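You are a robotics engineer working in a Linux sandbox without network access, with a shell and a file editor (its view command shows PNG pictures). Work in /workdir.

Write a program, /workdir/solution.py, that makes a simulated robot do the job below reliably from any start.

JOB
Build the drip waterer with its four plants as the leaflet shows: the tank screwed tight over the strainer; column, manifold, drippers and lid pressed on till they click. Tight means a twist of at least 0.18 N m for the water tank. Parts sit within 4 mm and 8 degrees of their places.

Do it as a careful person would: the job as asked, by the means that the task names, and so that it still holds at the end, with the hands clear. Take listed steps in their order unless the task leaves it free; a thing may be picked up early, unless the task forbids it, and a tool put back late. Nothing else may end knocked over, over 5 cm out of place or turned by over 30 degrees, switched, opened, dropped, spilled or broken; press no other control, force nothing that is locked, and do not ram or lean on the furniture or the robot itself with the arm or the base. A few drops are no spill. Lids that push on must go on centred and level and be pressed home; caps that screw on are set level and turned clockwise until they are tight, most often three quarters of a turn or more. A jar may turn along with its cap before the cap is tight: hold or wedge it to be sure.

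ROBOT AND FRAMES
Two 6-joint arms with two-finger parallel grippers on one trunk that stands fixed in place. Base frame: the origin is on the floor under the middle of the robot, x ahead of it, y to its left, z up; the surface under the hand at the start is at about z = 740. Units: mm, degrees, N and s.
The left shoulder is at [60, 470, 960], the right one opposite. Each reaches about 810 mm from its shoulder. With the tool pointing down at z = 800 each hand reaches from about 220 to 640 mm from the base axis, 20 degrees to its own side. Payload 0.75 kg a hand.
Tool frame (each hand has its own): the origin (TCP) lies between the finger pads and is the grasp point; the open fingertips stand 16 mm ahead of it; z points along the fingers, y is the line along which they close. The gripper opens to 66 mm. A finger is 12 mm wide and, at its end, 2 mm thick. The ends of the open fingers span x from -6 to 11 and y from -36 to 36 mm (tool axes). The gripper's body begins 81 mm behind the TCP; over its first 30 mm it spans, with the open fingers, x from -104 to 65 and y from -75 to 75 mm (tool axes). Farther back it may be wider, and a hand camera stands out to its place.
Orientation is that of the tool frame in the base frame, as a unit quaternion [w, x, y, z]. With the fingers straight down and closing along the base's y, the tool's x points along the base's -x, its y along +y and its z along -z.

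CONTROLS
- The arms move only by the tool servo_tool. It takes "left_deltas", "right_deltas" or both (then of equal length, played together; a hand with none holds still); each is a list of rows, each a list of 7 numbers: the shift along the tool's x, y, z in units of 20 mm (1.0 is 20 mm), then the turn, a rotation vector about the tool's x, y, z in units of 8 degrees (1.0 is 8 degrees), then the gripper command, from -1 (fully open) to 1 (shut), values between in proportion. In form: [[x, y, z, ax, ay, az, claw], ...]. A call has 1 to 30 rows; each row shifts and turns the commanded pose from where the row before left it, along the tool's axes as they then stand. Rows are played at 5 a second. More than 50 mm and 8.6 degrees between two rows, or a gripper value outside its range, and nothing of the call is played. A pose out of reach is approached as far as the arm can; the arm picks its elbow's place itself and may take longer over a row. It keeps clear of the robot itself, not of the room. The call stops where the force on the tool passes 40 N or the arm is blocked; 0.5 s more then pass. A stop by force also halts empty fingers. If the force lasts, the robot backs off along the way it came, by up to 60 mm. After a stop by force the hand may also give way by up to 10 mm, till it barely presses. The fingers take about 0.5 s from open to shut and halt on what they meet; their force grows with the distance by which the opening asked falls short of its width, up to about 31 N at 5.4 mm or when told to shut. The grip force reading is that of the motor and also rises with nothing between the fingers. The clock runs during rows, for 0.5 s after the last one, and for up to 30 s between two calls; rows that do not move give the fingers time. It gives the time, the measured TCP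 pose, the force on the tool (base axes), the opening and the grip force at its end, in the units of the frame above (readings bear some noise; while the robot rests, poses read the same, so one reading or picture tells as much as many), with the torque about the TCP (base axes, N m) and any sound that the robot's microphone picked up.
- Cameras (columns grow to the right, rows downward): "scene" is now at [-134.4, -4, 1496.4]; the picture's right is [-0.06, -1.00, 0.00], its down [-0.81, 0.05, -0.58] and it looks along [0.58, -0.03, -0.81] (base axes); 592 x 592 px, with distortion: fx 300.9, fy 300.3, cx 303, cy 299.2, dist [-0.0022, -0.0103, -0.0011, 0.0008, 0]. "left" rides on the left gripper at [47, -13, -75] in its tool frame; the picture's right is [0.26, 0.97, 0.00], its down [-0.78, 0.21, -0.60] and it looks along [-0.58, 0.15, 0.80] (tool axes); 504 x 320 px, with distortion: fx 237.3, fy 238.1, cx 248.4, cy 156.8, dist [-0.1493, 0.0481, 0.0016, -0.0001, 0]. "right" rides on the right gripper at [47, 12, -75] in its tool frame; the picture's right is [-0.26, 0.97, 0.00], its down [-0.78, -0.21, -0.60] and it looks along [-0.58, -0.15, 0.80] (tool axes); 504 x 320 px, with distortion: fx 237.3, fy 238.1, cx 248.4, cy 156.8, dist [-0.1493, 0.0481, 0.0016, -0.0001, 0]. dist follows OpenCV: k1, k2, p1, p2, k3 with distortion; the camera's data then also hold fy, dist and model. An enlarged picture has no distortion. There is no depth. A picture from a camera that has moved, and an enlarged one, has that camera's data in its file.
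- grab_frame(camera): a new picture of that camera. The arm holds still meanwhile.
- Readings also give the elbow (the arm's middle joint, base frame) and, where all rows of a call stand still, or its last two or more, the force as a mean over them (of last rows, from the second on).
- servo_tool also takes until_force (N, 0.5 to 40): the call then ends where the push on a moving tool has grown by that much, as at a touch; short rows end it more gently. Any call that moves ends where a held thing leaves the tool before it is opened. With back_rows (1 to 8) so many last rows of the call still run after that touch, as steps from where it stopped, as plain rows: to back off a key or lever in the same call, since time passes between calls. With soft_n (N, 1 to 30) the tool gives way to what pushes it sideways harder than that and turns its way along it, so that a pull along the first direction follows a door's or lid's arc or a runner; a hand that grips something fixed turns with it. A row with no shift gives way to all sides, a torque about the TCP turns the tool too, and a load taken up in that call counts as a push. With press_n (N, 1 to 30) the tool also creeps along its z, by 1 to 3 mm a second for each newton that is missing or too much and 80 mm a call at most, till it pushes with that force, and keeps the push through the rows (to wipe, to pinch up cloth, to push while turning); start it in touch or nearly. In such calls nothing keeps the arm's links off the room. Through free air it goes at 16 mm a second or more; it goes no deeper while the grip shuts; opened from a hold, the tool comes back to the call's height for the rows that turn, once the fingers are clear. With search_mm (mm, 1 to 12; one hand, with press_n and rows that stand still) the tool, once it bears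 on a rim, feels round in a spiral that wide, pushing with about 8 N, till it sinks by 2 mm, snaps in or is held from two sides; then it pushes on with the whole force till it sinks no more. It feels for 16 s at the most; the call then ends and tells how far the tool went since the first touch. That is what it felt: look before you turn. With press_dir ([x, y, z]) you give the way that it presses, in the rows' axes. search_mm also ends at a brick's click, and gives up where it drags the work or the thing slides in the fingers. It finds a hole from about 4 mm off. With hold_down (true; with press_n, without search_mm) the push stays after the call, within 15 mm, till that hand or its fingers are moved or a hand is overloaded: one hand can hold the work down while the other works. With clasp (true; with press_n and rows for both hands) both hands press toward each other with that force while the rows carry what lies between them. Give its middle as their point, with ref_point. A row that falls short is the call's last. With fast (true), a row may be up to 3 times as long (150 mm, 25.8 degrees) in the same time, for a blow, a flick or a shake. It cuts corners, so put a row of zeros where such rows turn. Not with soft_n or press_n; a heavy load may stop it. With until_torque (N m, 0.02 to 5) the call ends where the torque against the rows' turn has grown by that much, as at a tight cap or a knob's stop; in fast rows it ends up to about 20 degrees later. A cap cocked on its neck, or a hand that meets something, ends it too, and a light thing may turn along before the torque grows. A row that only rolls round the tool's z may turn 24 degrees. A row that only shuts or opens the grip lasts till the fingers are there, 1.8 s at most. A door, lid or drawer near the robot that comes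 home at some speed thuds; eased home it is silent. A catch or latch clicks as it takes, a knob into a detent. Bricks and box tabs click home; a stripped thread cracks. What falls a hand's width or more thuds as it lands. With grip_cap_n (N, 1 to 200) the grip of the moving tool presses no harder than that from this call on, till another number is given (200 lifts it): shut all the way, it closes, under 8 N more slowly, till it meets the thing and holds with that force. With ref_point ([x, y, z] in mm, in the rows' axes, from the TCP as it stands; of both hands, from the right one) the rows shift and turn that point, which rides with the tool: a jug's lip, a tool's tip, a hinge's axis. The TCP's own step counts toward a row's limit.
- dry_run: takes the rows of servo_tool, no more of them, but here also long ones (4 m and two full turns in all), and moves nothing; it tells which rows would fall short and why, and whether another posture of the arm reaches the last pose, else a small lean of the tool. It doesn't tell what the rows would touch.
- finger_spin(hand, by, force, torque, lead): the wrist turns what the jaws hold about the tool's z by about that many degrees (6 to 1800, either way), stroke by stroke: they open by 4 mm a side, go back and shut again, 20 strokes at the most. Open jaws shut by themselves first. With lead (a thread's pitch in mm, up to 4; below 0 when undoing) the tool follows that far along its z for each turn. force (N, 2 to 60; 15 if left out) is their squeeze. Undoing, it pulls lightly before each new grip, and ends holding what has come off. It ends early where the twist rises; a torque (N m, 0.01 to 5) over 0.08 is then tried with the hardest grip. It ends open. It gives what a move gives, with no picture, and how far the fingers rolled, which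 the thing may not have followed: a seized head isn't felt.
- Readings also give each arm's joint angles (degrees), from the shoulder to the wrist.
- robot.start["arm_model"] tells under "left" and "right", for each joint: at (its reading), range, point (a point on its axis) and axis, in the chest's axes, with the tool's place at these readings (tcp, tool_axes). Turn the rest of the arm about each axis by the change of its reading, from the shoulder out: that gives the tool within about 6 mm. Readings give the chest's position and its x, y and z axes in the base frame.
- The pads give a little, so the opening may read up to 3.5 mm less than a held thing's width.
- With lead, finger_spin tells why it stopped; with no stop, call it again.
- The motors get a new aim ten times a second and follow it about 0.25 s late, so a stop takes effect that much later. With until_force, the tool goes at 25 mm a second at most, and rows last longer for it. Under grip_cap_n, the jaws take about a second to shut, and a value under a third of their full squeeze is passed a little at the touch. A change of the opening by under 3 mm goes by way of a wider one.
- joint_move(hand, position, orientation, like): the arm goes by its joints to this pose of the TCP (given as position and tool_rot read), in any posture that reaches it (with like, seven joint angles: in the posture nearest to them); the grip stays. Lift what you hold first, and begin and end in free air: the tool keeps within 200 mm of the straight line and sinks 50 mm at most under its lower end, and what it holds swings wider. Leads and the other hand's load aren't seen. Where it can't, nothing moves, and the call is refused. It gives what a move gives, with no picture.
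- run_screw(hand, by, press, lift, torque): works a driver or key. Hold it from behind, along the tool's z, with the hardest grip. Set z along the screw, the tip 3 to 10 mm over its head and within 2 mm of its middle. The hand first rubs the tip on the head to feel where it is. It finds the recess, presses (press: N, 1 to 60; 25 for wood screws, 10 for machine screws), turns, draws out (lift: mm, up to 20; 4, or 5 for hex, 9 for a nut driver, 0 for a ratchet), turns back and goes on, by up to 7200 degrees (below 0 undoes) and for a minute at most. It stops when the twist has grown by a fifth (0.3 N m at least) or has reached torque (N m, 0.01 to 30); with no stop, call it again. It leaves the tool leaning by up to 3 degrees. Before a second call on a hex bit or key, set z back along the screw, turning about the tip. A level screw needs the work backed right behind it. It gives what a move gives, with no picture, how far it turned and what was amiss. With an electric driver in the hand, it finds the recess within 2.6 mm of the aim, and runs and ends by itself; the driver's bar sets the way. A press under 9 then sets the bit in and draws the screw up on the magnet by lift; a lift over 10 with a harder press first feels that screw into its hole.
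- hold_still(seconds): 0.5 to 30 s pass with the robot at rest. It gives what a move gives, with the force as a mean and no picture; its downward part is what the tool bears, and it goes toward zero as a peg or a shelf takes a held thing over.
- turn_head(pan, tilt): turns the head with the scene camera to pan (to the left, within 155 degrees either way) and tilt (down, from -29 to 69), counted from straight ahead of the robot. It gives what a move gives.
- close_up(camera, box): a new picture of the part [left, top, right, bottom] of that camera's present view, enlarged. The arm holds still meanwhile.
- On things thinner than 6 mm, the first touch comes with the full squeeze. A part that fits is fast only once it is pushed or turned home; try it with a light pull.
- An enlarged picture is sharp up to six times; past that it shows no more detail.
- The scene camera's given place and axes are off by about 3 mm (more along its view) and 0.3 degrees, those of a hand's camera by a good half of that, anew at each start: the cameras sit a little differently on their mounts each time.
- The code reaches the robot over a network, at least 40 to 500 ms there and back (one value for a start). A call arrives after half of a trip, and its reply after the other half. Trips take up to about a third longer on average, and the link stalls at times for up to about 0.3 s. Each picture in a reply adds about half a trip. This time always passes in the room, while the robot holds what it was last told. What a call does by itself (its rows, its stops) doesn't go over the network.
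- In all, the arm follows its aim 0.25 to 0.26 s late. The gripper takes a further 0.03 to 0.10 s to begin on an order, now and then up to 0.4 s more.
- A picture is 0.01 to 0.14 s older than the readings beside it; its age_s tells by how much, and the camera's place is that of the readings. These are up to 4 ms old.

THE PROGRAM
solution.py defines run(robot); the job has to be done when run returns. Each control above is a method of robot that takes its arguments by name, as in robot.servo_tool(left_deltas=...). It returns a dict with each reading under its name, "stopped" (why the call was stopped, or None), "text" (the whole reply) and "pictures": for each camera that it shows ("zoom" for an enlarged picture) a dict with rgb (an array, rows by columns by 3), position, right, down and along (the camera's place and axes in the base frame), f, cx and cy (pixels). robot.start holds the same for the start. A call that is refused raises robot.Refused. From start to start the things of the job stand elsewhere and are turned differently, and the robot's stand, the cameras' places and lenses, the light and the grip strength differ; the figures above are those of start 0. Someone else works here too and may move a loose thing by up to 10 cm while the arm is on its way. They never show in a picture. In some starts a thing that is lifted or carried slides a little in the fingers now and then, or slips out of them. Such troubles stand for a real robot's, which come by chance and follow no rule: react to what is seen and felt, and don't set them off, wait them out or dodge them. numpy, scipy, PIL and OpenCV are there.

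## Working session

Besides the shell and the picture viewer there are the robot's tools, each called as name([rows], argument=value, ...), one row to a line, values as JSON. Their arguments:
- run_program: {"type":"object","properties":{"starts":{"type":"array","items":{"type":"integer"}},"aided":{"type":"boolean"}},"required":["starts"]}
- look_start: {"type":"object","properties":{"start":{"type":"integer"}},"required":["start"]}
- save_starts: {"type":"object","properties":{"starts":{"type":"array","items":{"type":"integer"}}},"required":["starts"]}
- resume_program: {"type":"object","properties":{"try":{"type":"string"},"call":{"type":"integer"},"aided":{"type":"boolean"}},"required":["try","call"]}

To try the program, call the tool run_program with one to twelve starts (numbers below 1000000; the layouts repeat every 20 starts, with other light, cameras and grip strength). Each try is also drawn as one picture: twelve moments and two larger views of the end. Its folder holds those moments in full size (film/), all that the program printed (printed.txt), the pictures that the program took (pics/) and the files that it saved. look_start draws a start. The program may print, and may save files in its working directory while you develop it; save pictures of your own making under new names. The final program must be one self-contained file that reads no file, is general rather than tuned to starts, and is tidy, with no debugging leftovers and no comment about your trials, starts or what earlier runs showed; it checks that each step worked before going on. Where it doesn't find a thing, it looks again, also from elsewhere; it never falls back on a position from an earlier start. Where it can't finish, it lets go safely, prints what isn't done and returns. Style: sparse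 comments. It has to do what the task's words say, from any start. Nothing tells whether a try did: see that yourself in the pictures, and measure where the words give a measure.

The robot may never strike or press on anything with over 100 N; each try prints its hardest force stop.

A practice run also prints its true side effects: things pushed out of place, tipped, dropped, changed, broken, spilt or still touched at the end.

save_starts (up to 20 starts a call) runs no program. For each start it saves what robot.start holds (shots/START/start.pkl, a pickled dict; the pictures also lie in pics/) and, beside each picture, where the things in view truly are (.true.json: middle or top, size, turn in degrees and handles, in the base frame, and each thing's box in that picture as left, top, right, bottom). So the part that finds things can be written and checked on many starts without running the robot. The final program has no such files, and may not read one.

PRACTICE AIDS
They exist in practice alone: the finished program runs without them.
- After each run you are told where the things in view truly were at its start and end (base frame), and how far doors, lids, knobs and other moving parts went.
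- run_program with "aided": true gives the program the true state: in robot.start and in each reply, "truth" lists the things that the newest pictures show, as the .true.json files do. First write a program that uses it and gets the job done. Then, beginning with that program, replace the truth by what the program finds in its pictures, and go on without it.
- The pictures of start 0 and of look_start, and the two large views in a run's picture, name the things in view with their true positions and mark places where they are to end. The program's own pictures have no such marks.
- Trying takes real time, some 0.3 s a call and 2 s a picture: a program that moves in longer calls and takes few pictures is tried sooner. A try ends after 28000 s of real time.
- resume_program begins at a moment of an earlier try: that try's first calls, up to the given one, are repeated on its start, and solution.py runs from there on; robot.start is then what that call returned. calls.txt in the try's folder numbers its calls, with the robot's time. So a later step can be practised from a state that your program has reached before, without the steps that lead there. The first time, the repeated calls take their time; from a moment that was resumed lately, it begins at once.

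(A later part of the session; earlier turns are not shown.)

```bash
cd /workdir && cat src/d_vision.py src/f_world.py
```

```text
# ------------------------------------------------------------------ vision

class Body:
    """A rigid thing whose pose is given in its parent's frame, or in the base frame."""

    def __init__(self, name, shape=None, local=None, parent=None):
        self.name, self.shape, self.parent = name, shape, parent
        self.local = np.eye(4) if local is None else local
        self.halo = -0.15

    @property
    def pose(self):
        return self.local if self.parent is None else self.parent.pose @ self.local

    @property
    def at(self):
        return self.pose[:3, 3].copy()

    def attach(self, parent):
        T = self.pose
        self.parent, self.local = parent, T if parent is None else inverse(parent.pose) @ T

    def rides_on(self, other):
        return self is other or (self.parent is not None and self.parent.rides_on(other))


def ramp(x, zero, one):
    return np.clip((x - zero) / (one - zero), 0, 1)


def tint_maps(rgb):
    """How well each pixel fits each tint, from 0 to 1."""
    r, g, b = np.moveaxis(np.log(rgb + 6), 2, 0)
    u, v, light = r - g, b - g, rgb.max(2)
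    neutral = ramp(abs(u), 0.38, 0.22) * ramp(v, -0.55, -0.3) * ramp(v, 0.45, 0.3)
    maps = {
        ANY: np.ones_like(u),
        GREEN: ramp(u, -0.05, -0.22) * ramp(v, 0.12, -0.02) * ramp(v - u, -0.45, -0.2),
        GREY: neutral * ramp(light, 30, 55),
        WHITE: ramp(abs(u), 0.45, 0.3) * ramp(v, -0.7, -0.45) * ramp(light, 45, 80),
        BLACK: ramp(light, 115, 80) * ramp(abs(u), 0.45, 0.28) * ramp(v, -0.65, -0.4),
        RED: ramp(u, 0.55, 0.8) * ramp(v, -0.7, -0.45),
        YELLOW: ramp(v, -0.75, -1.05) * ramp(u, -0.1, 0.05) * ramp(u, 0.55, 0.42) * ramp(light, 50, 80),
        BLUE: ramp(v - u, 0.25, 0.5) * ramp(v, -0.05, 0.1),
        WOOD: ramp(u - v, 0.15, 0.3) * ramp(u, 0.7, 0.55) * ramp(u, -0.05, 0.05),
        LEAF: ramp(u, -0.05, -0.2) * ramp(v - u, -0.2, -0.4),
    }
    return np.array([maps[k] for k in range(len(maps))], np.float32)


class View:
    """One undistorted picture of a camera."""

    BINS = 8

    def __init__(self, camera, picture):
        self.camera, self.f = camera, picture["f"]
        self.centre = np.array([picture["cx"], picture["cy"]], float)
        raw = np.asarray(picture["rgb"], np.float32)
        self.rgb = cv2.GaussianBlur(raw, (0, 0), 0.8)
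        self.size = np.array(raw.shape[1::-1])
        self.tints = tint_maps(self.rgb)
        self.beside = np.array([cv2.dilate(t, np.ones((5, 5))) for t in self.tints])
        smooth = cv2.GaussianBlur(raw, (0, 0), 1.2)
        gx, gy = (cv2.Sobel(smooth, -1, i, 1 - i, scale=1 / 8) for i in (1, 0))
        xx, xy, yy = (gx * gx).mean(2), (gx * gy).mean(2), (gy * gy).mean(2)
        self.floor = 0.5 + 0.008 * smooth.mean(2) + np.sqrt(np.percentile(xx + yy, 25))
        oriented = []
        for a in np.arange(self.BINS) * np.pi / self.BINS:
            across = np.maximum(np.cos(a) ** 2 * xx + np.sin(2 * a) * xy + np.sin(a) ** 2 * yy, 0)
            slope = np.maximum(np.sqrt(across) - 1.5 * np.sqrt(np.maximum(xx + yy - across, 0)), 0)
            oriented.append(slope ** 2 / (slope ** 2 + self.floor ** 2))
        self.oriented = np.array(oriented, np.float32)
        self.blurred = {}

    def project(self, points):
        p = apply(inverse(self.camera.pose), points)
        return self.centre + self.f * p[..., :2] / np.maximum(p[..., 2:], 1e-3)

    def on_level(self, pixel, z):
        T = self.camera.pose
        ray = T[:3, :3] @ np.r_[(pixel - self.centre) / self.f, 1]
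        return T[:3, 3] + ray * (z - T[2, 3]) / ray[2]

    def coarse(self, level):
        """Edge and tint maps, each pixel standing for 2**level pixels."""
        if level not in self.blurred:
            k = 2 ** level

            def shrink(m):
                wide = cv2.dilate(m, np.ones((k | 1, k | 1)))
                return cv2.blur(wide, (2 * k + 1, 2 * k + 1))[::k, ::k]
            self.blurred[level] = [np.array([shrink(m) for m in maps]) for maps in (self.oriented, self.beside)]
        return self.blurred[level]

    def scan(self, shape, T, shifts):
        """How well the shape fits the picture at each shift of the pose T."""
        trace = Trace(self, [Body("", shape, T)], [])
        trace.take(trace.rows[::len(trace.rows) // 90 + 1])
        along = self.project(trace.points(0.1)) - self.project(trace.points())
        bins = np.rint(np.arctan2(along[:, 0], -along[:, 1]) * self.BINS / np.pi).astype(int) % self.BINS
        back = inverse(self.camera.pose)
        points, moves = apply(back, trace.points()), shifts @ back[:3, :3].T

        def rate(which, stride, level, plain):
            p = (points[::stride] + moves[which, None]).astype(np.float32)
            edges, tints = self.coarse(level)
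            at = ((self.centre + self.f * p[..., :2] / p[..., 2:]) / 2 ** level + 0.5).astype(np.int32)
            inside = ((at >= 0) & (at < edges.shape[:0:-1])).all(2)
            col, row = at[..., 0] * inside, at[..., 1] * inside
            match = plain + (1 - plain) * edges[bins[::stride], row, col]
            return (match * tints[trace.tints[::stride], row, col] * inside).mean(1)

        scores = np.zeros(len(shifts))
        if len(points):
            tinted = np.flatnonzero(rate(np.arange(len(shifts)), len(points) // 10 + 1, 2, 1.0) > 0.55)
            scores[tinted] = rate(tinted, 1, 1, 0.15)
        return scores

    def nearest_edges(self, pixels, normals, tints, reach):
        """Offset along each normal to the likeliest edge, and how much to trust it."""
        steps = np.arange(-np.ceil(reach) - 1.5, np.ceil(reach) + 1.6, 0.5)
        line = pixels[:, None] + steps[None, :, None] * normals[:, None]
        sideways = (normals[:, ::-1] * [-1, 1])[:, None]
        rows = [cv2.remap(self.rgb, (line + k * sideways).astype(np.float32), None, cv2.INTER_LINEAR,
                          borderMode=cv2.BORDER_REPLICATE) for k in (-1.5, 0, 1.5)]
        profile = sum(rows) / 3
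        slope = np.sqrt(((profile[:, 2:] - profile[:, :-2]) ** 2).mean(2))
        askew = np.sqrt(((rows[2] - rows[0])[:, 2:-2] ** 2).mean(2)) / 3
        before, here, after = slope[:, :-2], slope[:, 1:-1], slope[:, 2:]
        col, row = np.moveaxis(np.clip(np.rint(line[:, 2:-2]), 0, self.size - 1).astype(int), 2, 0)
        trust = (ramp(here / self.floor[row, col], 0.5, 1.6) * ramp(askew / (here + 1e-6), 0.7, 0.35)
                 * self.beside[tints[:, None], row, col] * ((here >= before) & (here > after)))
        offset = steps[2:-2] + 0.25 * np.clip((after - before) / np.maximum(2 * here - before - after, 1e-6), -1, 1)
        best = np.argmax(trust * here ** 0.25 * np.exp(-(offset / reach) ** 2 * 2), axis=1)
        index = np.arange(len(best))
        return offset[index, best], trust[index, best]


class Trace:
    """The visible edge points of some bodies in one view."""

    def __init__(self, view, bodies, screens):
        self.view, self.bodies = view, bodies
        eye, rows = view.camera.at, []
        for k, body in enumerate(bodies):
            s = body.shape.samples(apply(inverse(body.pose), eye))
            a, b = (view.project(apply(body.pose, s[:, :3] + d * s[:, 3:6])) for d in (0, EDGE_STEP))
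            keep = (np.arange(len(s)) * 0.618034) % 1 < np.linalg.norm(b - a, axis=1) / 4
            keep &= ((a > 4) & (a < view.size - 5)).all(1)
            rows.append(np.c_[s[keep], np.full(keep.sum(), k)])
        self.take(np.concatenate(rows))
        points, hidden = self.points(), np.zeros(len(self.rows), bool)
        for body in set(bodies) | set(screens):
            back = inverse(body.pose)
            hidden |= body.shape.hides(apply(back, eye), apply(back, points), body.halo)
        self.take(self.rows[~hidden])

    def take(self, rows):
        self.rows, self.tints, self.owner = rows, rows[:, 6].astype(int), rows[:, 7].astype(int)

    def points(self, ahead=0.0):
        T = np.array([b.pose for b in self.bodies])[self.owner]
        return np.einsum("nij,nj->ni", T[:, :3, :3], self.rows[:, :3] + ahead * self.rows[:, 3:6]) + T[:, :3, 3]

    def linearise(self, free):
        """Pixels, edge normals, and the pixels' rates of change with the free bodies' twists."""
        view, points = self.view, self.points()
        pixels = view.project(points)
        normals = unit(view.project(self.points(0.1)) - pixels)[:, ::-1] * [-1, 1]
        axes = view.camera.pose[:3, :3]
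        p = (points - view.camera.at) @ axes
        rate = view.f / p[:, 2, None, None] * (axes.T[:2] - (p[:, :2] / p[:, 2:])[:, :, None] * axes[:, 2])
        blocks = []
        for body in free:
            sign = np.array([b.rides_on(body) for b in self.bodies], float) - view.camera.rides_on(body)
            frame = np.eye(3) if body.parent is None else body.parent.pose[:3, :3]
            turn = np.cross((points - body.at)[:, None], rate)
            blocks.append(np.concatenate([rate @ frame, turn @ frame], 2) * sign[self.owner, None, None])
        return pixels, normals, np.concatenate(blocks, 2)


class Fit:
    """Moves the free bodies, within their covariances, till their edges lie on the pictures' edges."""

    NOISE = 1.5

    def __init__(self, sights, free, screens=(), search=True):
        self.sights, self.free, self.screens = sights, list(free), screens
        self.origin = [b.local.copy() for b in self.free]
        roots = []
        for k, body in enumerate(self.free):
            w, v = np.linalg.eigh(free[body])
            block = np.zeros((6 * len(free), 6))
            block[6 * k:6 * k + 6] = v * np.sqrt(np.maximum(w, 0))
            roots.append(block[:, w > 1e-12])
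        self.root = np.concatenate(roots, 1)
        self.x = np.zeros(self.root.shape[1])
        starts = [self.x] + (self.search() if search else [])
        ends = [(self.refine(x), self.x) for x in starts]
        self.score = self.refine(max(ends, key=lambda e: e[0])[1], (2, 1.5))

    def place(self, x):
        self.x = x
        for body, T, twist in zip(self.free, self.origin, (self.root @ x).reshape(-1, 6)):
            body.local = nudged(T, twist)

    def undo(self):
        self.place(0 * self.x)

    def traces(self):
        found = [Trace(view, bodies, self.screens) for view, bodies in self.sights]
        return [t for t in found if len(t.rows)]

    def search(self, count=500, rounds=7, runs=2):
        """Cross-entropy search on ever finer edge maps."""
        rng, tables, found = np.random.default_rng(0), [], []
        for t in self.traces():
            share = np.minimum(1, 110 / np.bincount(t.owner).clip(1))
            t.take(t.rows[rng.random(len(t.rows)) < share[t.owner]])
            pixels, normals, rate = t.linearise(self.free)
            bins = np.rint(np.arctan2(normals[:, 1], normals[:, 0]) * View.BINS / np.pi).astype(int) % View.BINS
            tables.append((t, pixels.astype(np.float32), bins, (rate @ self.root).astype(np.float32)))
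        for _ in range(runs if tables else 0):
            mean, cov = self.x, np.eye(len(self.x)) * 1.3
            for _ in range(rounds):
                xs = mean + rng.standard_normal((count, len(mean))) @ np.linalg.cholesky(cov).T
                score = -0.25 * (xs ** 2).sum(1)
                for t, pixels, bins, rate in tables:
                    moves = (rate.reshape(-1, len(mean)) @ xs.T.astype(np.float32)).reshape(-1, 2, count)
                    level = int(np.clip(np.log2(moves.std(2).mean() / 1.5 + 1e-6), 0, 3))
                    edges, tints = t.view.coarse(level)
                    at = ((pixels[:, :, None] + moves) / 2 ** level + 0.5).astype(np.int32)
                    col, row = at[:, 0].clip(0, edges.shape[2] - 1), at[:, 1].clip(0, edges.shape[1] - 1)
                    score += (edges[bins[:, None], row, col] * tints[t.tints[:, None], row, col]).sum(0)
                elite = xs[np.argsort(-score)[:count // 12]]
                mean, cov = elite.mean(0), 0.85 * np.atleast_2d(np.cov(elite.T)) + 0.15 * cov
            found.append(mean)
        return found

    def refine(self, x, reaches=(5, 4, 3, 2.5, 2, 1.5)):
        self.place(x)
        traces = self.traces()
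        for reach in reaches:
            self.information = np.zeros((len(self.root),) * 2)
            pull, self.tally = np.zeros(len(self.root)), []
            for t in traces:
                pixels, normals, rate = t.linearise(self.free)
                offset, trust = t.view.nearest_edges(pixels, normals, t.tints, reach)
                weight = trust * np.maximum(1 - (offset / (reach + 0.5)) ** 2, 0) ** 2
                J = np.einsum("ni,nij->nj", normals, rate) / self.NOISE
                self.information += J.T @ (J * weight[:, None])
                pull += J.T @ (weight * offset) / self.NOISE
                self.tally.append((t, weight))
            stiffness = self.root.T @ self.information @ self.root + np.eye(len(x))
            self.place(self.x + np.linalg.solve(stiffness, self.root.T @ pull - self.x))
        self.posterior = self.root @ np.linalg.solve(stiffness, self.root.T)
        return sum((w - 0.25).sum() for _, w in self.tally) - 0.5 * self.x @ self.x

    def support(self, body=None, view=None):
        """The share of the expected edge points that were found, and how many were expected."""
        weights = [np.zeros(0)]
        for t, weight in self.tally:
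            if view in (None, t.view):
                weights += [weight[t.owner == k] for k, b in enumerate(t.bodies) if body in (None, b)]
        weights = np.concatenate(weights)
        return weights.sum() / max(len(weights), 1), len(weights)

    def covariance(self, body):
        k = 6 * self.free.index(body)
        return self.posterior[k:k + 6, k:k + 6]


def camera_pose(picture):
    axes = np.array([picture["right"], picture["down"], picture["along"]], float).T
    return pose(picture["position"], Rotation.from_matrix(axes).as_matrix())


# ------------------------------------------------------------------- world

TABLE = 740.0
WORKTOP = np.array([[300.0, -640.0], [770.0, 560.0]])


class Part(Body):
    def __init__(self, kind, local):
        super().__init__(kind.name, kind.shape, local)
        self.kind, self.place = kind, None

    def leeway(self, shift, height, tilt, turn):
        """Covariance of its twist; a round part's turn about its own axis is left alone."""
        to_parent = np.eye(3) if self.parent is None else self.parent.pose[:3, :3].T
        frame = np.block([[to_parent, np.zeros((3, 3))], [np.zeros((3, 3)), self.local[:3, :3]]])
        return frame @ spread(shift, shift, height, tilt, tilt, turn * self.kind.square) @ frame.T


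class World:
    """The robot, and what its cameras have shown of the things on the table."""

    def __init__(self, robot):
        self.robot, self.heard = robot, ""
        self.arms = [Arm(self, side) for side in ("left", "right")]
        self.lenses = {name: (p["f"], np.array([p["cx"], p["cy"]]), np.array(np.shape(p["rgb"])[1::-1]))
                       for name, p in robot.start["pictures"].items()}
        self.head = Body("scene")
        self.base = Body("base", base_shape())
        self.boards, self.parts = [], []

    @property
    def things(self):
        return [self.base] + self.boards + self.parts

    def call(self, control, **arguments):
        reply = getattr(self.robot, control)(**arguments)
        for arm in self.arms:
            arm.read(reply)
        self.heard += reply["text"].lower()
        return reply

    def view(self, camera, centre=None, radius=None):
        f, principal, size = self.lenses[camera.name]
        middle = half = size / 2
        if centre is not None:
            p = apply(inverse(camera.pose), centre)
            half = half * min(f * radius / abs(p[2]) / half[1], 1)
            middle = np.clip(principal + f * p[:2] / p[2], half, size - half)
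        box = [int(round(c)) for c in np.r_[middle - half, middle + half]]
        return View(camera, self.robot.close_up(camera=camera.name, box=box)["pictures"]["zoom"])

    def turn_head(self, pan, tilt):
        self.call("turn_head", pan=pan, tilt=tilt)
        self.call("hold_still", seconds=0.5)
        self.head.local = camera_pose(self.robot.grab_frame(camera="scene")["pictures"]["scene"])

    def fit(self, views, free, bodies=None, search=True):
        screens = self.things + [arm.hand for arm in self.arms]
        return Fit([(view, bodies or self.things) for view in views], free, screens, search)

    def look(self, views, free):
        """Fits the free things and the hands whose cameras took the views."""
        priors = {arm: arm.uncertainty() for arm in self.arms if any(v.camera is arm.camera for v in views)}
        fit = self.fit(views, {**free, **{arm.hand: prior for arm, prior in priors.items()}})
        for arm, prior in priors.items():
            if all(fit.support(view=v)[0] > 0.35 for v in views if v.camera is arm.camera):
                arm.learn(prior, fit.covariance(arm.hand))
            arm.hand.local = arm.true_pose(arm.q)
        return fit

    def overview(self):
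        return [self.view(self.head, [520, y, TABLE + 20], 200) for y in (330, -20, -370)]

    def candidates(self, views, shape, rests, count):
        """The likeliest poses of a shape; `rests` are poses at x = y = 0 in which it could lie."""
        found = []
        for view in views:
            middle = view.on_level(view.size / 2, TABLE) * [1, 1, 0]
            shifts = np.mgrid[-250:300:2.5, -240:240:2.5, 0:1].reshape(3, -1).T
            spots = (middle + shifts)[:, :2]
            shifts = shifts[((spots > WORKTOP[0]) & (spots < WORKTOP[1])).all(1)]
            for rest in rests:
                scores = view.scan(shape, shifted(rest, middle), shifts)
                for _ in range(count):
                    best = np.argmax(scores)
                    found.append((scores[best], shifted(rest, middle + shifts[best]), view))
                    scores[np.linalg.norm(shifts - shifts[best], axis=1) < 12] = 0
        kept = []
        for score, T, view in sorted(found, key=lambda f: -f[0]):
            if score > 0.3 and all(norm(T[:3, 3] - other[:3, 3]) > 12 for other, _ in kept):
                kept.append((T, view))
        return kept[:count]

    def detect(self, views, shape, height, count, square):
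        """Poses of up to `count` things of this shape that stand on the table or a board."""
        reach = np.linalg.norm(shape.vertices()[:, :2], axis=1).max()
        yaws = np.arange(-45, 45, 6 if reach > 40 else 18) if square else [0]
        found = []
        for T, view in self.candidates(views, shape, [upright(UP * (TABLE + height), a) for a in yaws], count + 2):
            body = Body("", shape, T)
            fit = Fit([(view, [body])], {body: spread(2, 2, 0, 0, 0, 5 * square)}, search=square)
            found.append((fit.support()[0], body.pose))
        kept = []
        for support, T in sorted(found, key=lambda f: -f[0]):
            if support > 0.3 and all(norm(T[:3, 3] - other[:3, 3]) > 1.8 * reach for other in kept):
                kept.append(T)
        return kept[:count]

    def survey(self):
        """Finds the base, the parts and their boards, and levels the head camera by them."""
        views = self.overview()
        bases = self.detect(views, self.base.shape, 0, 1, True)
        self.parts = [Part(kind, T) for kind in KINDS
                      for T in self.detect(views, kind.shape, kind.stored, len(kind.places), kind.square)]
        if not bases or len(self.parts) < sum(len(kind.places) for kind in KINDS):
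            raise Trouble("the base or some of the parts were not found")
        self.base.local = bases[0]
        self.boards = [Body("board", shape, self.board_pose(slots)) for shape, slots in BOARDS]
        free = {part: part.leeway(3, 0, 0, 3) for part in self.parts}
        free.update({body: spread(3, 3, 0, 0, 0, 1.5) for body in self.boards + [self.base]})
        self.fit(views, {**free, self.head: spread(0, 0, 4, 0.4, 0.4, 0)}, search=False)

    def board_pose(self, slots):
        """The pose that puts most of a board's slots under parts of their kind."""
        pairs = np.array([(complex(*at), complex(*p.at[:2])) for kind, at in slots for p in self.parts if p.kind is kind])
        options = []
        for (a, seen_a), (b, seen_b) in combinations(pairs, 2):
            if a != b and seen_a != seen_b:
                turn = np.exp(1j * np.angle((seen_b - seen_a) / (b - a)))
                at = (seen_a + seen_b - turn * (a + b)) / 2
                options.append((np.exp(-abs(at + turn * pairs[:, 0] - pairs[:, 1]) ** 2 / 50).sum(), at, turn))
        _, at, turn = max(options, key=lambda o: o[0])
        return upright([at.real, at.imag, TABLE], np.angle(turn) / DEG)

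    def align_camera(self, arm):
        """Finds the hand camera's place from the fingers' outlines at two openings."""
        sights = []
        for opening in (24, OPEN):
            arm.grip(opening)
            sights.append((self.view(arm.camera), [Body("fingers", finger_outline(arm.gap), None, arm.hand)]))
        fit = Fit(sights, {arm.camera: spread(1.5, 1.5, 1.5, 0.15, 0.15, 0.15)})
        if fit.support()[0] < 0.4:
            fit.undo()
```

```bash
cd /workdir && cat src/e_arm.py src/g_job.py
```

```text
# -------------------------------------------------------------------- arms

JOINTS = [0, 1, 3, 4, 5, 6]
OPEN = 66.0
LEAST_BEND = 7 * DEG
LEAST_MOVE = np.array([0.025, 0.04, 0.06, 0.15, 0.08, 0.2]) * DEG
STIFFNESS = np.array([1.5, 3.5, 5.5, 1.0, 2.4, 0.4]) / DEG  # N m per radian


class Arm:
    """One soft arm, steered by the true pose of its hand.

    Friction lets each joint rest anywhere in a band round its command, so a joint
    is commanded to the band's edge to move and to its middle to stay.
    """

    def __init__(self, job, side):
        self.job, self.side = job, side
        start = job.robot.start
        model = start["arm_model"][side]
        chest = pose(start["chest position"], Rotation.from_matrix(np.array(start["chest axes"]).T).as_matrix())
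        self.zero = np.array(model["at"])[JOINTS] * DEG
        self.limits = np.array(model["range"])[JOINTS].T * DEG
        self.points = apply(chest, np.array(model["point"])[JOINTS])
        self.axes = unit(np.array(model["axis"])[JOINTS] @ chest[:3, :3].T)
        self.tool = chest @ pose(model["tcp"], Rotation.from_matrix(np.array(model["tool_axes"]).T).as_matrix())
        self.shoulder = self.points[1]
        self.wrist = apply(inverse(self.tool), self.points[4])
        self.q, self.opening = self.zero, OPEN
        self.errors = np.zeros(self.error_terms(self.q).shape[1])
        self.doubt = np.eye(len(self.errors))
        self.hand = Body(side + " hand")
        self.hand.halo = 0.5
        self.read(start)
        self.command = self.forward(self.q)[0]
        self.camera = Body(side, None, inverse(self.command) @ camera_pose(start["pictures"][side]), self.hand)
        self.trim = np.zeros((6, 2))
        self.trim_doubt = (0.4 * self.band(self.q)[1][:, None, None]) ** 2 * np.eye(2)
        self.held = None

    def forward(self, q):
        """Tool pose, Jacobian, and a point on each joint's axis."""
        T, axes, points = np.eye(4), [], []
        for axis, point, angle in zip(self.axes, self.points, q - self.zero):
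            axes.append(T[:3, :3] @ axis)
            points.append(apply(T, point))
            R = rot(axis * angle)
            T = T @ pose(point - R @ point, R)
        T, axes, points = T @ self.tool, np.array(axes), np.array(points)
        return T, np.r_[np.cross(axes, T[:3, 3] - points).T, axes.T], points

    def gravity(self, q):
        """Rough torque of the links' weight about each joint, in N m."""
        T, J, p = self.forward(q)
        links = ((1, 8.0, 0.3 * p[1] + 0.7 * p[2]), (2, 3.5, (p[2] + p[3]) / 2),
                 (3, 4.0, (p[3] + p[4]) / 2), (5, 7.0, apply(T, [-10, 0, -110])))
        return sum((J[3:].T * np.cross(middle - p, -weight * UP)).sum(1) * (np.arange(6) <= last)
                   for last, weight, middle in links) / 1000

    def error_terms(self, q):
        """The hand's twist for one deviation of each cause: zeros, sag, scale, tool, mount, lengths, scatter."""
        T, J, p = self.forward(q)
        R, zero, one = T[:3, :3], np.zeros((3, 3)), np.eye(3)
        return np.hstack([
            J * DEG * [0.5, 1.0, 1.5, 1.5, 2.0, 1.5],
            J * DEG * self.gravity(q) * [0, 0.08, 0.4, 1.5, 1.5, 1.5],
            J * (q - self.zero) * 0.004,
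            np.block([[2.0 * R, zero], [zero, DEG * R]]),
            np.block([[3.0 * one, 0.5 * DEG * np.cross(one, T[:3, 3] - p[1]).T], [zero, 0.5 * DEG * one]]),
            np.r_[unit(p[[2, 4]] - p[[1, 2]]).T, zero[:, :2]],
            np.diag([0.4] * 3 + [0.12 * DEG] * 3)])

    def true_pose(self, q):
        return nudged(self.forward(q)[0], self.error_terms(q) @ self.errors)

    def uncertainty(self):
        """Covariance of the hand's pose before a new look, which forgets the last look's scatter."""
        self.doubt[-6:], self.doubt[:, -6:] = 0, 0
        self.doubt[-6:, -6:] = np.eye(6)
        self.errors[-6:] = 0
        self.hand.local = self.true_pose(self.q)
        H = self.error_terms(self.q)
        return H @ self.doubt @ H.T

    def learn(self, prior, posterior):
        """Takes over what a fit found out about the hand's pose."""
        gain = self.doubt @ self.error_terms(self.q).T @ np.linalg.inv(prior)
        self.errors = self.errors + gain @ twist_to(self.true_pose(self.q), self.hand.pose)
        self.doubt = self.doubt - gain @ (prior - posterior) @ gain.T
        self.doubt += 0.002 * (np.eye(len(self.doubt)) - self.doubt)

    def read(self, reply):
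        w, x, y, z = reply[self.side + "_tool_rot"]
        seen = pose(reply[self.side + "_position"], Rotation.from_quat([x, y, z, w]).as_matrix())
        q = np.array(reply[self.side + "_joint angles"])[JOINTS] * DEG
        T, J, _ = self.forward(q)
        weight = np.array([0.01] * 3 + [1.0] * 3)
        self.q = q + np.linalg.lstsq(np.r_[J * weight[:, None], np.eye(6)],
                                     np.r_[twist_to(T, seen) * weight, np.zeros(6)], rcond=None)[0]
        self.gap = reply[self.side + "_finger_gap"]
        self.force = np.array(reply.get(self.side + "_mean force", reply[self.side + "_force"]), float)
        self.torque = np.array(reply[self.side + "_torque"], float)
        self.hand.local, self.hand.shape = self.true_pose(self.q), hand_shape(self.side, round(self.gap))

    def heading_to(self, point):
        return np.arctan2(point[1] - self.shoulder[1], point[0] - self.shoulder[0]) / DEG

    def stretch(self, T):
        return norm(apply(T, self.wrist) - self.shoulder)

    def converge(self, aim, q, pull=0.0):
        """Joint readings near q that put the tool at `aim`; `pull` trades the tool's turn for nearness."""
        home, weight = q, np.array([0.05 if pull else 0.005] * 3 + [1.0] * 3)
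        for _ in range(40):
            now, J, _ = self.forward(q)
            A, miss = J * weight[:, None], twist_to(now, aim) * weight
            step = np.linalg.solve(A.T @ A + (pull + 1e-5) * np.eye(6), A.T @ miss + pull * (home - q))
            q = q + step / max(1, norm(step) / 0.5)
            if norm(step) < 1e-4:
                break
        if not pull and norm(miss) > 0.005:
            raise Trouble(f"the {self.side} arm cannot reach {aim[:3, 3].round()}")
        return q

    def postures(self, T):
        """The two elbow-up sets of readings for a tool pose, in closed form."""
        upper, fore = self.points[2] - self.shoulder, self.points[4] - self.points[2]
        a, b = norm(upper), norm(fore)

        def angles(v):
            c = min(norm(v), a + b - 0.1)
            rise = np.arctan2(v[2], norm(v[:2])) + np.arccos((a * a + c * c - b * b) / (2 * a * c))
            return np.array([np.arctan2(v[1], v[0]) * self.axes[0, 2], -rise, np.arccos((c * c - a * a - b * b) / (2 * a * b))])

        q = self.zero[:3] + angles(apply(T, self.wrist) - self.shoulder) - angles(upper + fore)
        straight, J, _ = self.forward(np.r_[q, 0, 0, 0])
        roll, pitch, spin = J[3:, 3:].T
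        frame = np.c_[roll, pitch, np.cross(roll, pitch)]
        M = frame.T @ T[:3, :3] @ straight[:3, :3].T @ frame
        return [np.r_[q, np.arctan2(s * M[1, 0], -s * M[2, 0]), s * np.arccos(np.clip(M[0, 0], -1, 1)),
                      np.arctan2(s * M[0, 1], s * M[0, 2]) * (roll @ spin)] for s in (1, -1)]

    def solve(self, T, near, unwind=0.8):
        """The joint readings at which the hand truly is at T."""
        q = min(self.postures(T), key=lambda w: (abs(w - near) + unwind * abs(w))[[3, 5]].sum())
        for _ in range(3):
            aim = nudged(T, -self.error_terms(q) @ self.errors)
            q = min(self.postures(aim), key=lambda w: norm(w - q))
        q = self.converge(aim, q)
        if (q < self.limits[0]).any() or (q > self.limits[1]).any():
            raise Trouble(f"the {self.side} arm cannot bend to {T[:3, 3].round()}")
        return q

    def band(self, q):
        """Middle and half width of the band in which each joint rests round its command."""
        load = self.gravity(q)
        middle = load * [0, 0.195, 0.11, 0.6, 0.35, 0] * DEG
        half = (np.array([0.14, 0.6, 0.15, 0.18, 0.24, 0.22]) + abs(load) * [0, 0.075, 0.09, 0, 0, 0]) * DEG
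        return middle + self.trim[:, 0], np.maximum(half + self.trim[:, 1], 0.2 * half)

    def commanded(self, q, way):
        middle, half = self.band(q)
        return q - middle + way * half

    def rows_to(self, T):
        twist = twist_to(self.command, T)
        n = int(max(norm(twist[:3]) / 48, norm(twist[3:]) / DEG / 8.2)) + 1
        rows, claw = [], float(np.clip(1 - 2 * self.opening / OPEN, -1, 1))
        for _ in range(n):
            back = self.command[:3, :3].T
            rows.append([*map(float, back @ twist[:3] / n / 20), *map(float, back @ twist[3:] / n / DEG / 8), claw])
            self.command = nudged(self.command, twist / n)
        return rows

    def play(self, commands):
        rows = [row for q in commands for row in self.rows_to(self.forward(q)[0])]
        for k in range(0, len(rows), 30):
            reply = self.job.call("servo_tool", **{self.side + "_deltas": rows[k:k + 30]})
            if reply["stopped"] or "out of reach" in reply["text"]:
                self.command = self.forward(self.q)[0]
                self.jump(self.commanded(self.q, 0))
                raise Trouble(f"the {self.side} arm was stopped on its way")

    def jump(self, q):
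        """Goes to q by the joints, if the robot agrees."""
        T = self.forward(q)[0]
        try:
            reply = self.job.call("joint_move", hand=self.side, position=T[:3, 3].tolist(),
                                  orientation=np.roll(Rotation.from_matrix(T[:3, :3]).as_quat(), 1).tolist(),
                                  like=np.insert(q / DEG, 2, 0).tolist())
        except self.job.robot.Refused:
            return False
        self.command = self.forward(self.q)[0] if reply["stopped"] else T
        if reply["stopped"]:
            raise Trouble(f"the {self.side} arm was stopped on its way")
        return True

    def follow(self, path, free=True):
        """Takes the joints along a path; in free air, learns where the friction band lies."""
        start, steps = self.q, np.diff([self.q] + path, axis=0)
        ways = np.sign(steps) * (abs(steps).sum(0) > LEAST_MOVE)
        commands = [self.commanded(q, way) for q, way in zip(path, ways)]
        done = 0
        # Rows cannot take the wrist through its straight posture.
        for k in np.flatnonzero(np.diff(np.sign([q[4] for q in [start] + path]))):
            self.play(commands[done:k])
            done = k + self.jump(commands[k])
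        self.play(commands[done:] + commands[-1:] * 2 + [self.commanded(path[-1], 0.3 * ways[-1])])
        if free:
            self.learn_band(start, path[-1], ways[-1])

    def learn_band(self, start, aim, way):
        half, far = self.band(aim)[1], min(norm(aim - start) / (30 * DEG), 1)
        stuck = (way * (self.q - start) < 0.02 * DEG)
        miss = np.clip(self.q - aim - 0.04 * DEG * way * stuck, -0.7 * DEG, 0.7 * DEG)
        noise = 0.05 * DEG + (0.05 + 0.1 * far) * half
        noise[[3, 5]] *= 2 / max(abs(np.sin(aim[4])), 0.05)
        for k in range(6):
            self.trim_doubt[k] += (0.012 * DEG + 0.12 * far * half[k]) ** 2 * np.diag([1, 0.4])
            if way[k]:
                h = np.array([1, -way[k]])
                gain = self.trim_doubt[k] @ h / (h @ self.trim_doubt[k] @ h + noise[k] ** 2)
                self.trim[k] += gain * miss[k]
                self.trim_doubt[k] -= np.outer(gain, h @ self.trim_doubt[k])

    def bent(self, q):
        """The posture q with its wrist kept off straight, and its TCP where it was."""
        if abs(q[4]) >= LEAST_BEND:
            return q
        aim, q = self.forward(q)[0][:3, 3], np.r_[q[:4], np.copysign(LEAST_BEND, q[4]), q[5]]
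        for _ in range(4):
            T, J, _ = self.forward(q)
            q[:3] += np.linalg.solve(J[:3, :3], aim - T[:3, 3])
        return q

    def path_through(self, poses, step=30.0, unwind=0.8):
        """Joint postures along straight lines of the TCP."""
        path, q = [], self.q
        for T in poses:
            goal = self.solve(T, q, unwind)
            here = self.forward(q)[0]
            twist = twist_to(here, self.forward(goal)[0])
            n = int(1.3 * max(norm(twist[:3]) / step, norm(twist[3:]) / DEG / 6.5, abs(goal - q).max() / DEG / 9)) + 1
            for s in np.arange(1, n + 1) / n:
                s = 0.4 * s + 0.6 * s * s * (3 - 2 * s)
                path.append(self.bent(self.converge(nudged(here, twist * s), q + (goal - q) * s, 0.05)))
            q = goal
        return path

    def move(self, *poses, step=30.0, free=True):
        self.follow(self.path_through(poses, step), free)

    def settle(self, T, point=(0, 0, 0), within=0.7, height=3.0, tries=5):
        """Trims the joints till a point of the hand is where T puts it."""
        aim = apply(T, point)
        for _ in range(tries):
            here = self.true_pose(self.q)
            miss, turn = aim - apply(here, point), twist_to(here, T)[3:]
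            if norm(turn) > (0.6 + within / 2) * DEG:
                self.move(T, step=10)
            elif norm(miss[:2]) > within or abs(miss[2]) > height:
                miss[2] *= abs(miss[2]) > height / 2
                J = self.forward(self.q)[1]
                rate = J[:3, :3] + np.cross(J[3:, :3].T, here[:3, :3] @ point).T
                self.follow([self.q + np.r_[0.9 * np.linalg.solve(rate, miss), 0, 0, 0]])
            else:
                return

    def press(self, path, point, force):
        """Follows a path while a point of the hand bears straight down."""
        T, J, _ = self.forward(path[-1])
        push = -force * UP
        torque = J.T @ np.r_[push, np.cross(T[:3, :3] @ point, push)] / 1000
        ways = np.clip(np.diff([self.q] + path, axis=0) / LEAST_MOVE, -1, 1)
        commands = [self.commanded(q, way) + torque / STIFFNESS for q, way in zip(path, ways)]
        self.play(commands + commands[-1:])

    def relax(self):
        self.play([self.commanded(self.q, 0)] * 2)

    def grip(self, opening, **options):
        self.opening = opening
        self.job.call("servo_tool", **{self.side + "_deltas": self.rows_to(self.command) * 4}, **options)


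# --------------------------------------------------------------------- job

@dataclass
class Plan:
    arm: Arm
    grasp: np.ndarray    # the hand in the part's frame
    seat: np.ndarray     # the part in the base's frame
    opening: float


def grasp_pose(kind, heading, lean):
    axes = leaning(heading, lean)
    return pose(UP * kind.grip - axes @ kind.pinch, axes)


def facing(arm, target, distance, lean, aside=0):
    """The pose in which a hand's camera has the target before it."""
    axes = leaning(arm.heading_to(target) + aside, lean)
    return pose(target - axes @ apply(arm.camera.local, [0, -0.1 * distance, distance]), axes)


class Job(World):

    def other(self, arm):
        return self.arms[arm is self.arms[0]]

    def obstacles(self, without=None):
        return np.concatenate([apply(b.pose, b.shape.cloud) for b in self.things if b is not without])

    def strain(self, arm, T, opening, obstacles):
        """How awkward a pose of the hand is: stretched, near a straight wrist, or close to things."""
        stretch, hand = arm.stretch(T), hand_shape(arm.side, round(opening))
        if not 170 < stretch < 588 or apply(T, hand.vertices())[:, 2].min() < TABLE + 1:
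            return np.inf
        points = apply(inverse(T), obstacles)
        away = np.linalg.norm(points, axis=1)
        cost = max(stretch - 510, 260 - stretch, 0) ** 2 / 2000
        for low, high, wanted in ((0, 28, 2.0), (28, 70, 7.0), (70, 190, 14.0)):
            zone = points[(away >= low) & (away < high) & (points[:, 2] < 30)]
            room = hand.distance(zone).min(initial=wanted) / wanted
            if room < 0.2:
                return np.inf
            cost += 8 * (1 - room) ** 2
        try:
            q = arm.solve(T, arm.zero, 50)
            lifted = arm.solve(shifted(T, 35 * UP), q)
        except Trouble:
            return np.inf
        bend = min(abs(q[4]), lifted[4] * np.sign(q[4])) / DEG
        swing = (lifted[3] - q[3]) / DEG
        return cost + max(22 - bend, 0) ** 2 / 80 + 30 * (bend < 9) + (swing / 20) ** 2 + (q[3] ** 2 + q[5] ** 2) / 4

    def plan(self, part, place):
        kind, obstacles, options = part.kind, self.obstacles(part), []
        opening = min(kind.width + 14, OPEN)
        home = upright([*place, kind.seat])
        headings = range(0, 360, 90 if kind is COLUMN else 10)
        for arm in self.arms:
            for lean in kind.leans:
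                picks, puts = ({h: self.strain(arm, T @ grasp_pose(kind, h, lean), opening, obstacles) for h in headings}
                               for T in (part.pose, self.base.pose @ home))
                options += [(picks[a] + puts[b], arm, lean, a, b) for a in headings for b in headings
                            if not kind.square or (a - b) % 90 == 0]
        cost, arm, lean, pick, put = min(options, key=lambda o: o[0])
        if cost == np.inf:
            raise Trouble(f"no hand can take the {kind.name} to its place")
        return Plan(arm, grasp_pose(kind, pick, lean), home @ upright(0, put - pick), opening)

    def travel(self, arm, T):
        """Up, across above everything on the way, and down."""
        here = arm.hand.pose
        load = arm.hand.shape.vertices()
        if arm.held:
            load = np.r_[load, apply(arm.held.local, arm.held.shape.vertices())]
        hang = max(-(load @ P[2, :3]).min() for P in (here, T))
        points, way = self.obstacles(arm.held) - here[:3, 3] * [1, 1, 0], (T - here)[:2, 3]
        along = np.clip(points[:, :2] @ way / max(way @ way, 1), 0, 1)
        near = np.linalg.norm(points[:, :2] - along[:, None] * way, axis=1) < 125
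        height = points[near, 2].max(initial=TABLE) + hang + 18
        raised = [shifted(P, UP * (height - P[2, 3])) for P in (here, T) if P[2, 3] < height - 2]
        arm.follow(arm.path_through(raised + [T], unwind=50))

    def park(self, arm):
        self.travel(arm, pose([340, arm.shoulder[1], 1010], leaning(0, 0)))

    def watch(self, part, plan):
        """Points the other hand's camera at the part's place, from as near as is safe."""
        arm, seat = self.other(plan.arm), self.base.pose @ plan.seat
        worker = apply(seat @ plan.grasp, plan.arm.hand.shape.cloud)
        worker = np.concatenate([worker + UP * z for z in (0, 40, 80, 120)])
        for distance in range(250, 400, 20):
            T = facing(arm, apply(seat, UP * part.kind.top / 2), distance, 33)
            if hand_shape(arm.side, OPEN).distance(apply(inverse(T), worker)).min() > 40:
                break
        arm.opening = OPEN
        if norm(T[:3, 3] - arm.hand.at) > 20:
            self.travel(arm, T)

    def prepare(self):
        for arm in self.arms:
            arm.move(pose([340, arm.shoulder[1], 1010], leaning(0, 0)), free=False)
            arm.jump(arm.commanded(arm.q, 0))
        self.turn_head(0, 47)
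        self.survey()
        for arm, board in zip(self.arms, self.boards):
            self.travel(arm, facing(arm, self.base.at, 290, 20))
            self.align_camera(arm)
            for target, distance, lean, aside in ((self.base.at, 290, 20, 0), (board.at, 270, 0, 0),
                                                  (self.base.at + 60 * UP, 170, 30, 30)):
                self.travel(arm, facing(arm, target, distance, lean, aside))
                self.look([self.view(arm.camera)], {})
            self.park(arm)

    def pick(self, part, plan):
        arm, kind = plan.arm, part.kind
        arm.opening = plan.opening
        above = UP * (kind.top - kind.grip + 24)
        T = part.pose @ plan.grasp
        self.travel(arm, shifted(T, above - 20 * T[:3, 2]))
        views = [self.view(arm.camera), self.view(self.head, part.at + UP * 30, 110)]
        fit = self.look(views, {part: part.leeway(3, 0.5, 0.3, 2)})
        if fit.support(part)[0] < 0.35:
            raise Trouble(f"the {kind.name} is not where it was")
        T = part.pose @ plan.grasp
        arm.move(shifted(T, above), shifted(T, 6 * UP), step=12)
        arm.move(T, step=3)
        arm.settle(T, kind.pinch, 1.0, 1.2 if kind.pinch is TIPS else 2.5)
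        arm.grip(0)
        if not -4.5 < arm.gap - kind.width < 2.5:
            raise Trouble(f"the fingers missed the {kind.name}")
        part.attach(arm.hand)
        arm.held = part
        here = arm.hand.pose
        arm.move(shifted(here, UP * 30), step=3, free=False)

    def inspect(self, part, plan, wide):
        """Measures the held part against the base with both hands' cameras."""
        centre = apply(self.base.pose @ plan.seat, UP * part.kind.top / 2)
        views = [self.view(plan.arm.camera), self.view(self.other(plan.arm).camera, centre, 85)]
        if wide:
            views.append(self.view(self.head, self.base.at + 40 * UP, 130))
        return self.look(views, {part: part.leeway(2, 2, 3, 3), self.base: spread(1.5, 1.5, 0, 0, 0, 1)})

    def aim(self, part, plan, height):
        return shifted(self.base.pose @ plan.seat, UP * height) @ inverse(part.local)

    def offset(self, part, plan):
        return twist_to(self.base.pose @ plan.seat, part.pose)

    def align(self, part, plan):
        arm, clear = plan.arm, part.kind.depth + 4
        self.travel(arm, self.aim(part, plan, clear + 12))
        for attempt in range(5):
            self.inspect(part, plan, attempt == 0)
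            off = self.offset(part, plan)
            if attempt and norm(off[:2]) < 1.5 and norm(off[3:]) < 1.5 * DEG:
                break
            arm.move(self.aim(part, plan, clear), step=4)
            arm.settle(self.aim(part, plan, clear), part.local[:3, 3])
        arm.settle(self.aim(part, plan, self.offset(part, plan)[2]), part.local[:3, 3])

    def lower(self, part, plan):
        """Feeds the part down its axis, bearing on it and stirring a little wherever it sticks."""
        arm, kind, force, stuck = plan.arm, part.kind, 0.0, False
        self.heard = ""
        while force <= kind.push and "snap" not in self.heard:
            height = self.offset(part, plan)[2]
            T = self.aim(part, plan, max(height - 4, min(height - 1, 0)))
            stir = [shifted(T, [x, y, 0]) for x, y in compass(0.8) if stuck and height > 3]
            arm.press(arm.path_through(stir + [T], 2.5), kind.pinch, force)
            sunk = height - self.offset(part, plan)[2]
            stuck = sunk < 1
            force = force + 2.5 if stuck or height < -3 else max(force - 0.5 * max(sunk - 3, 0), 0)
        arm.relax()
```

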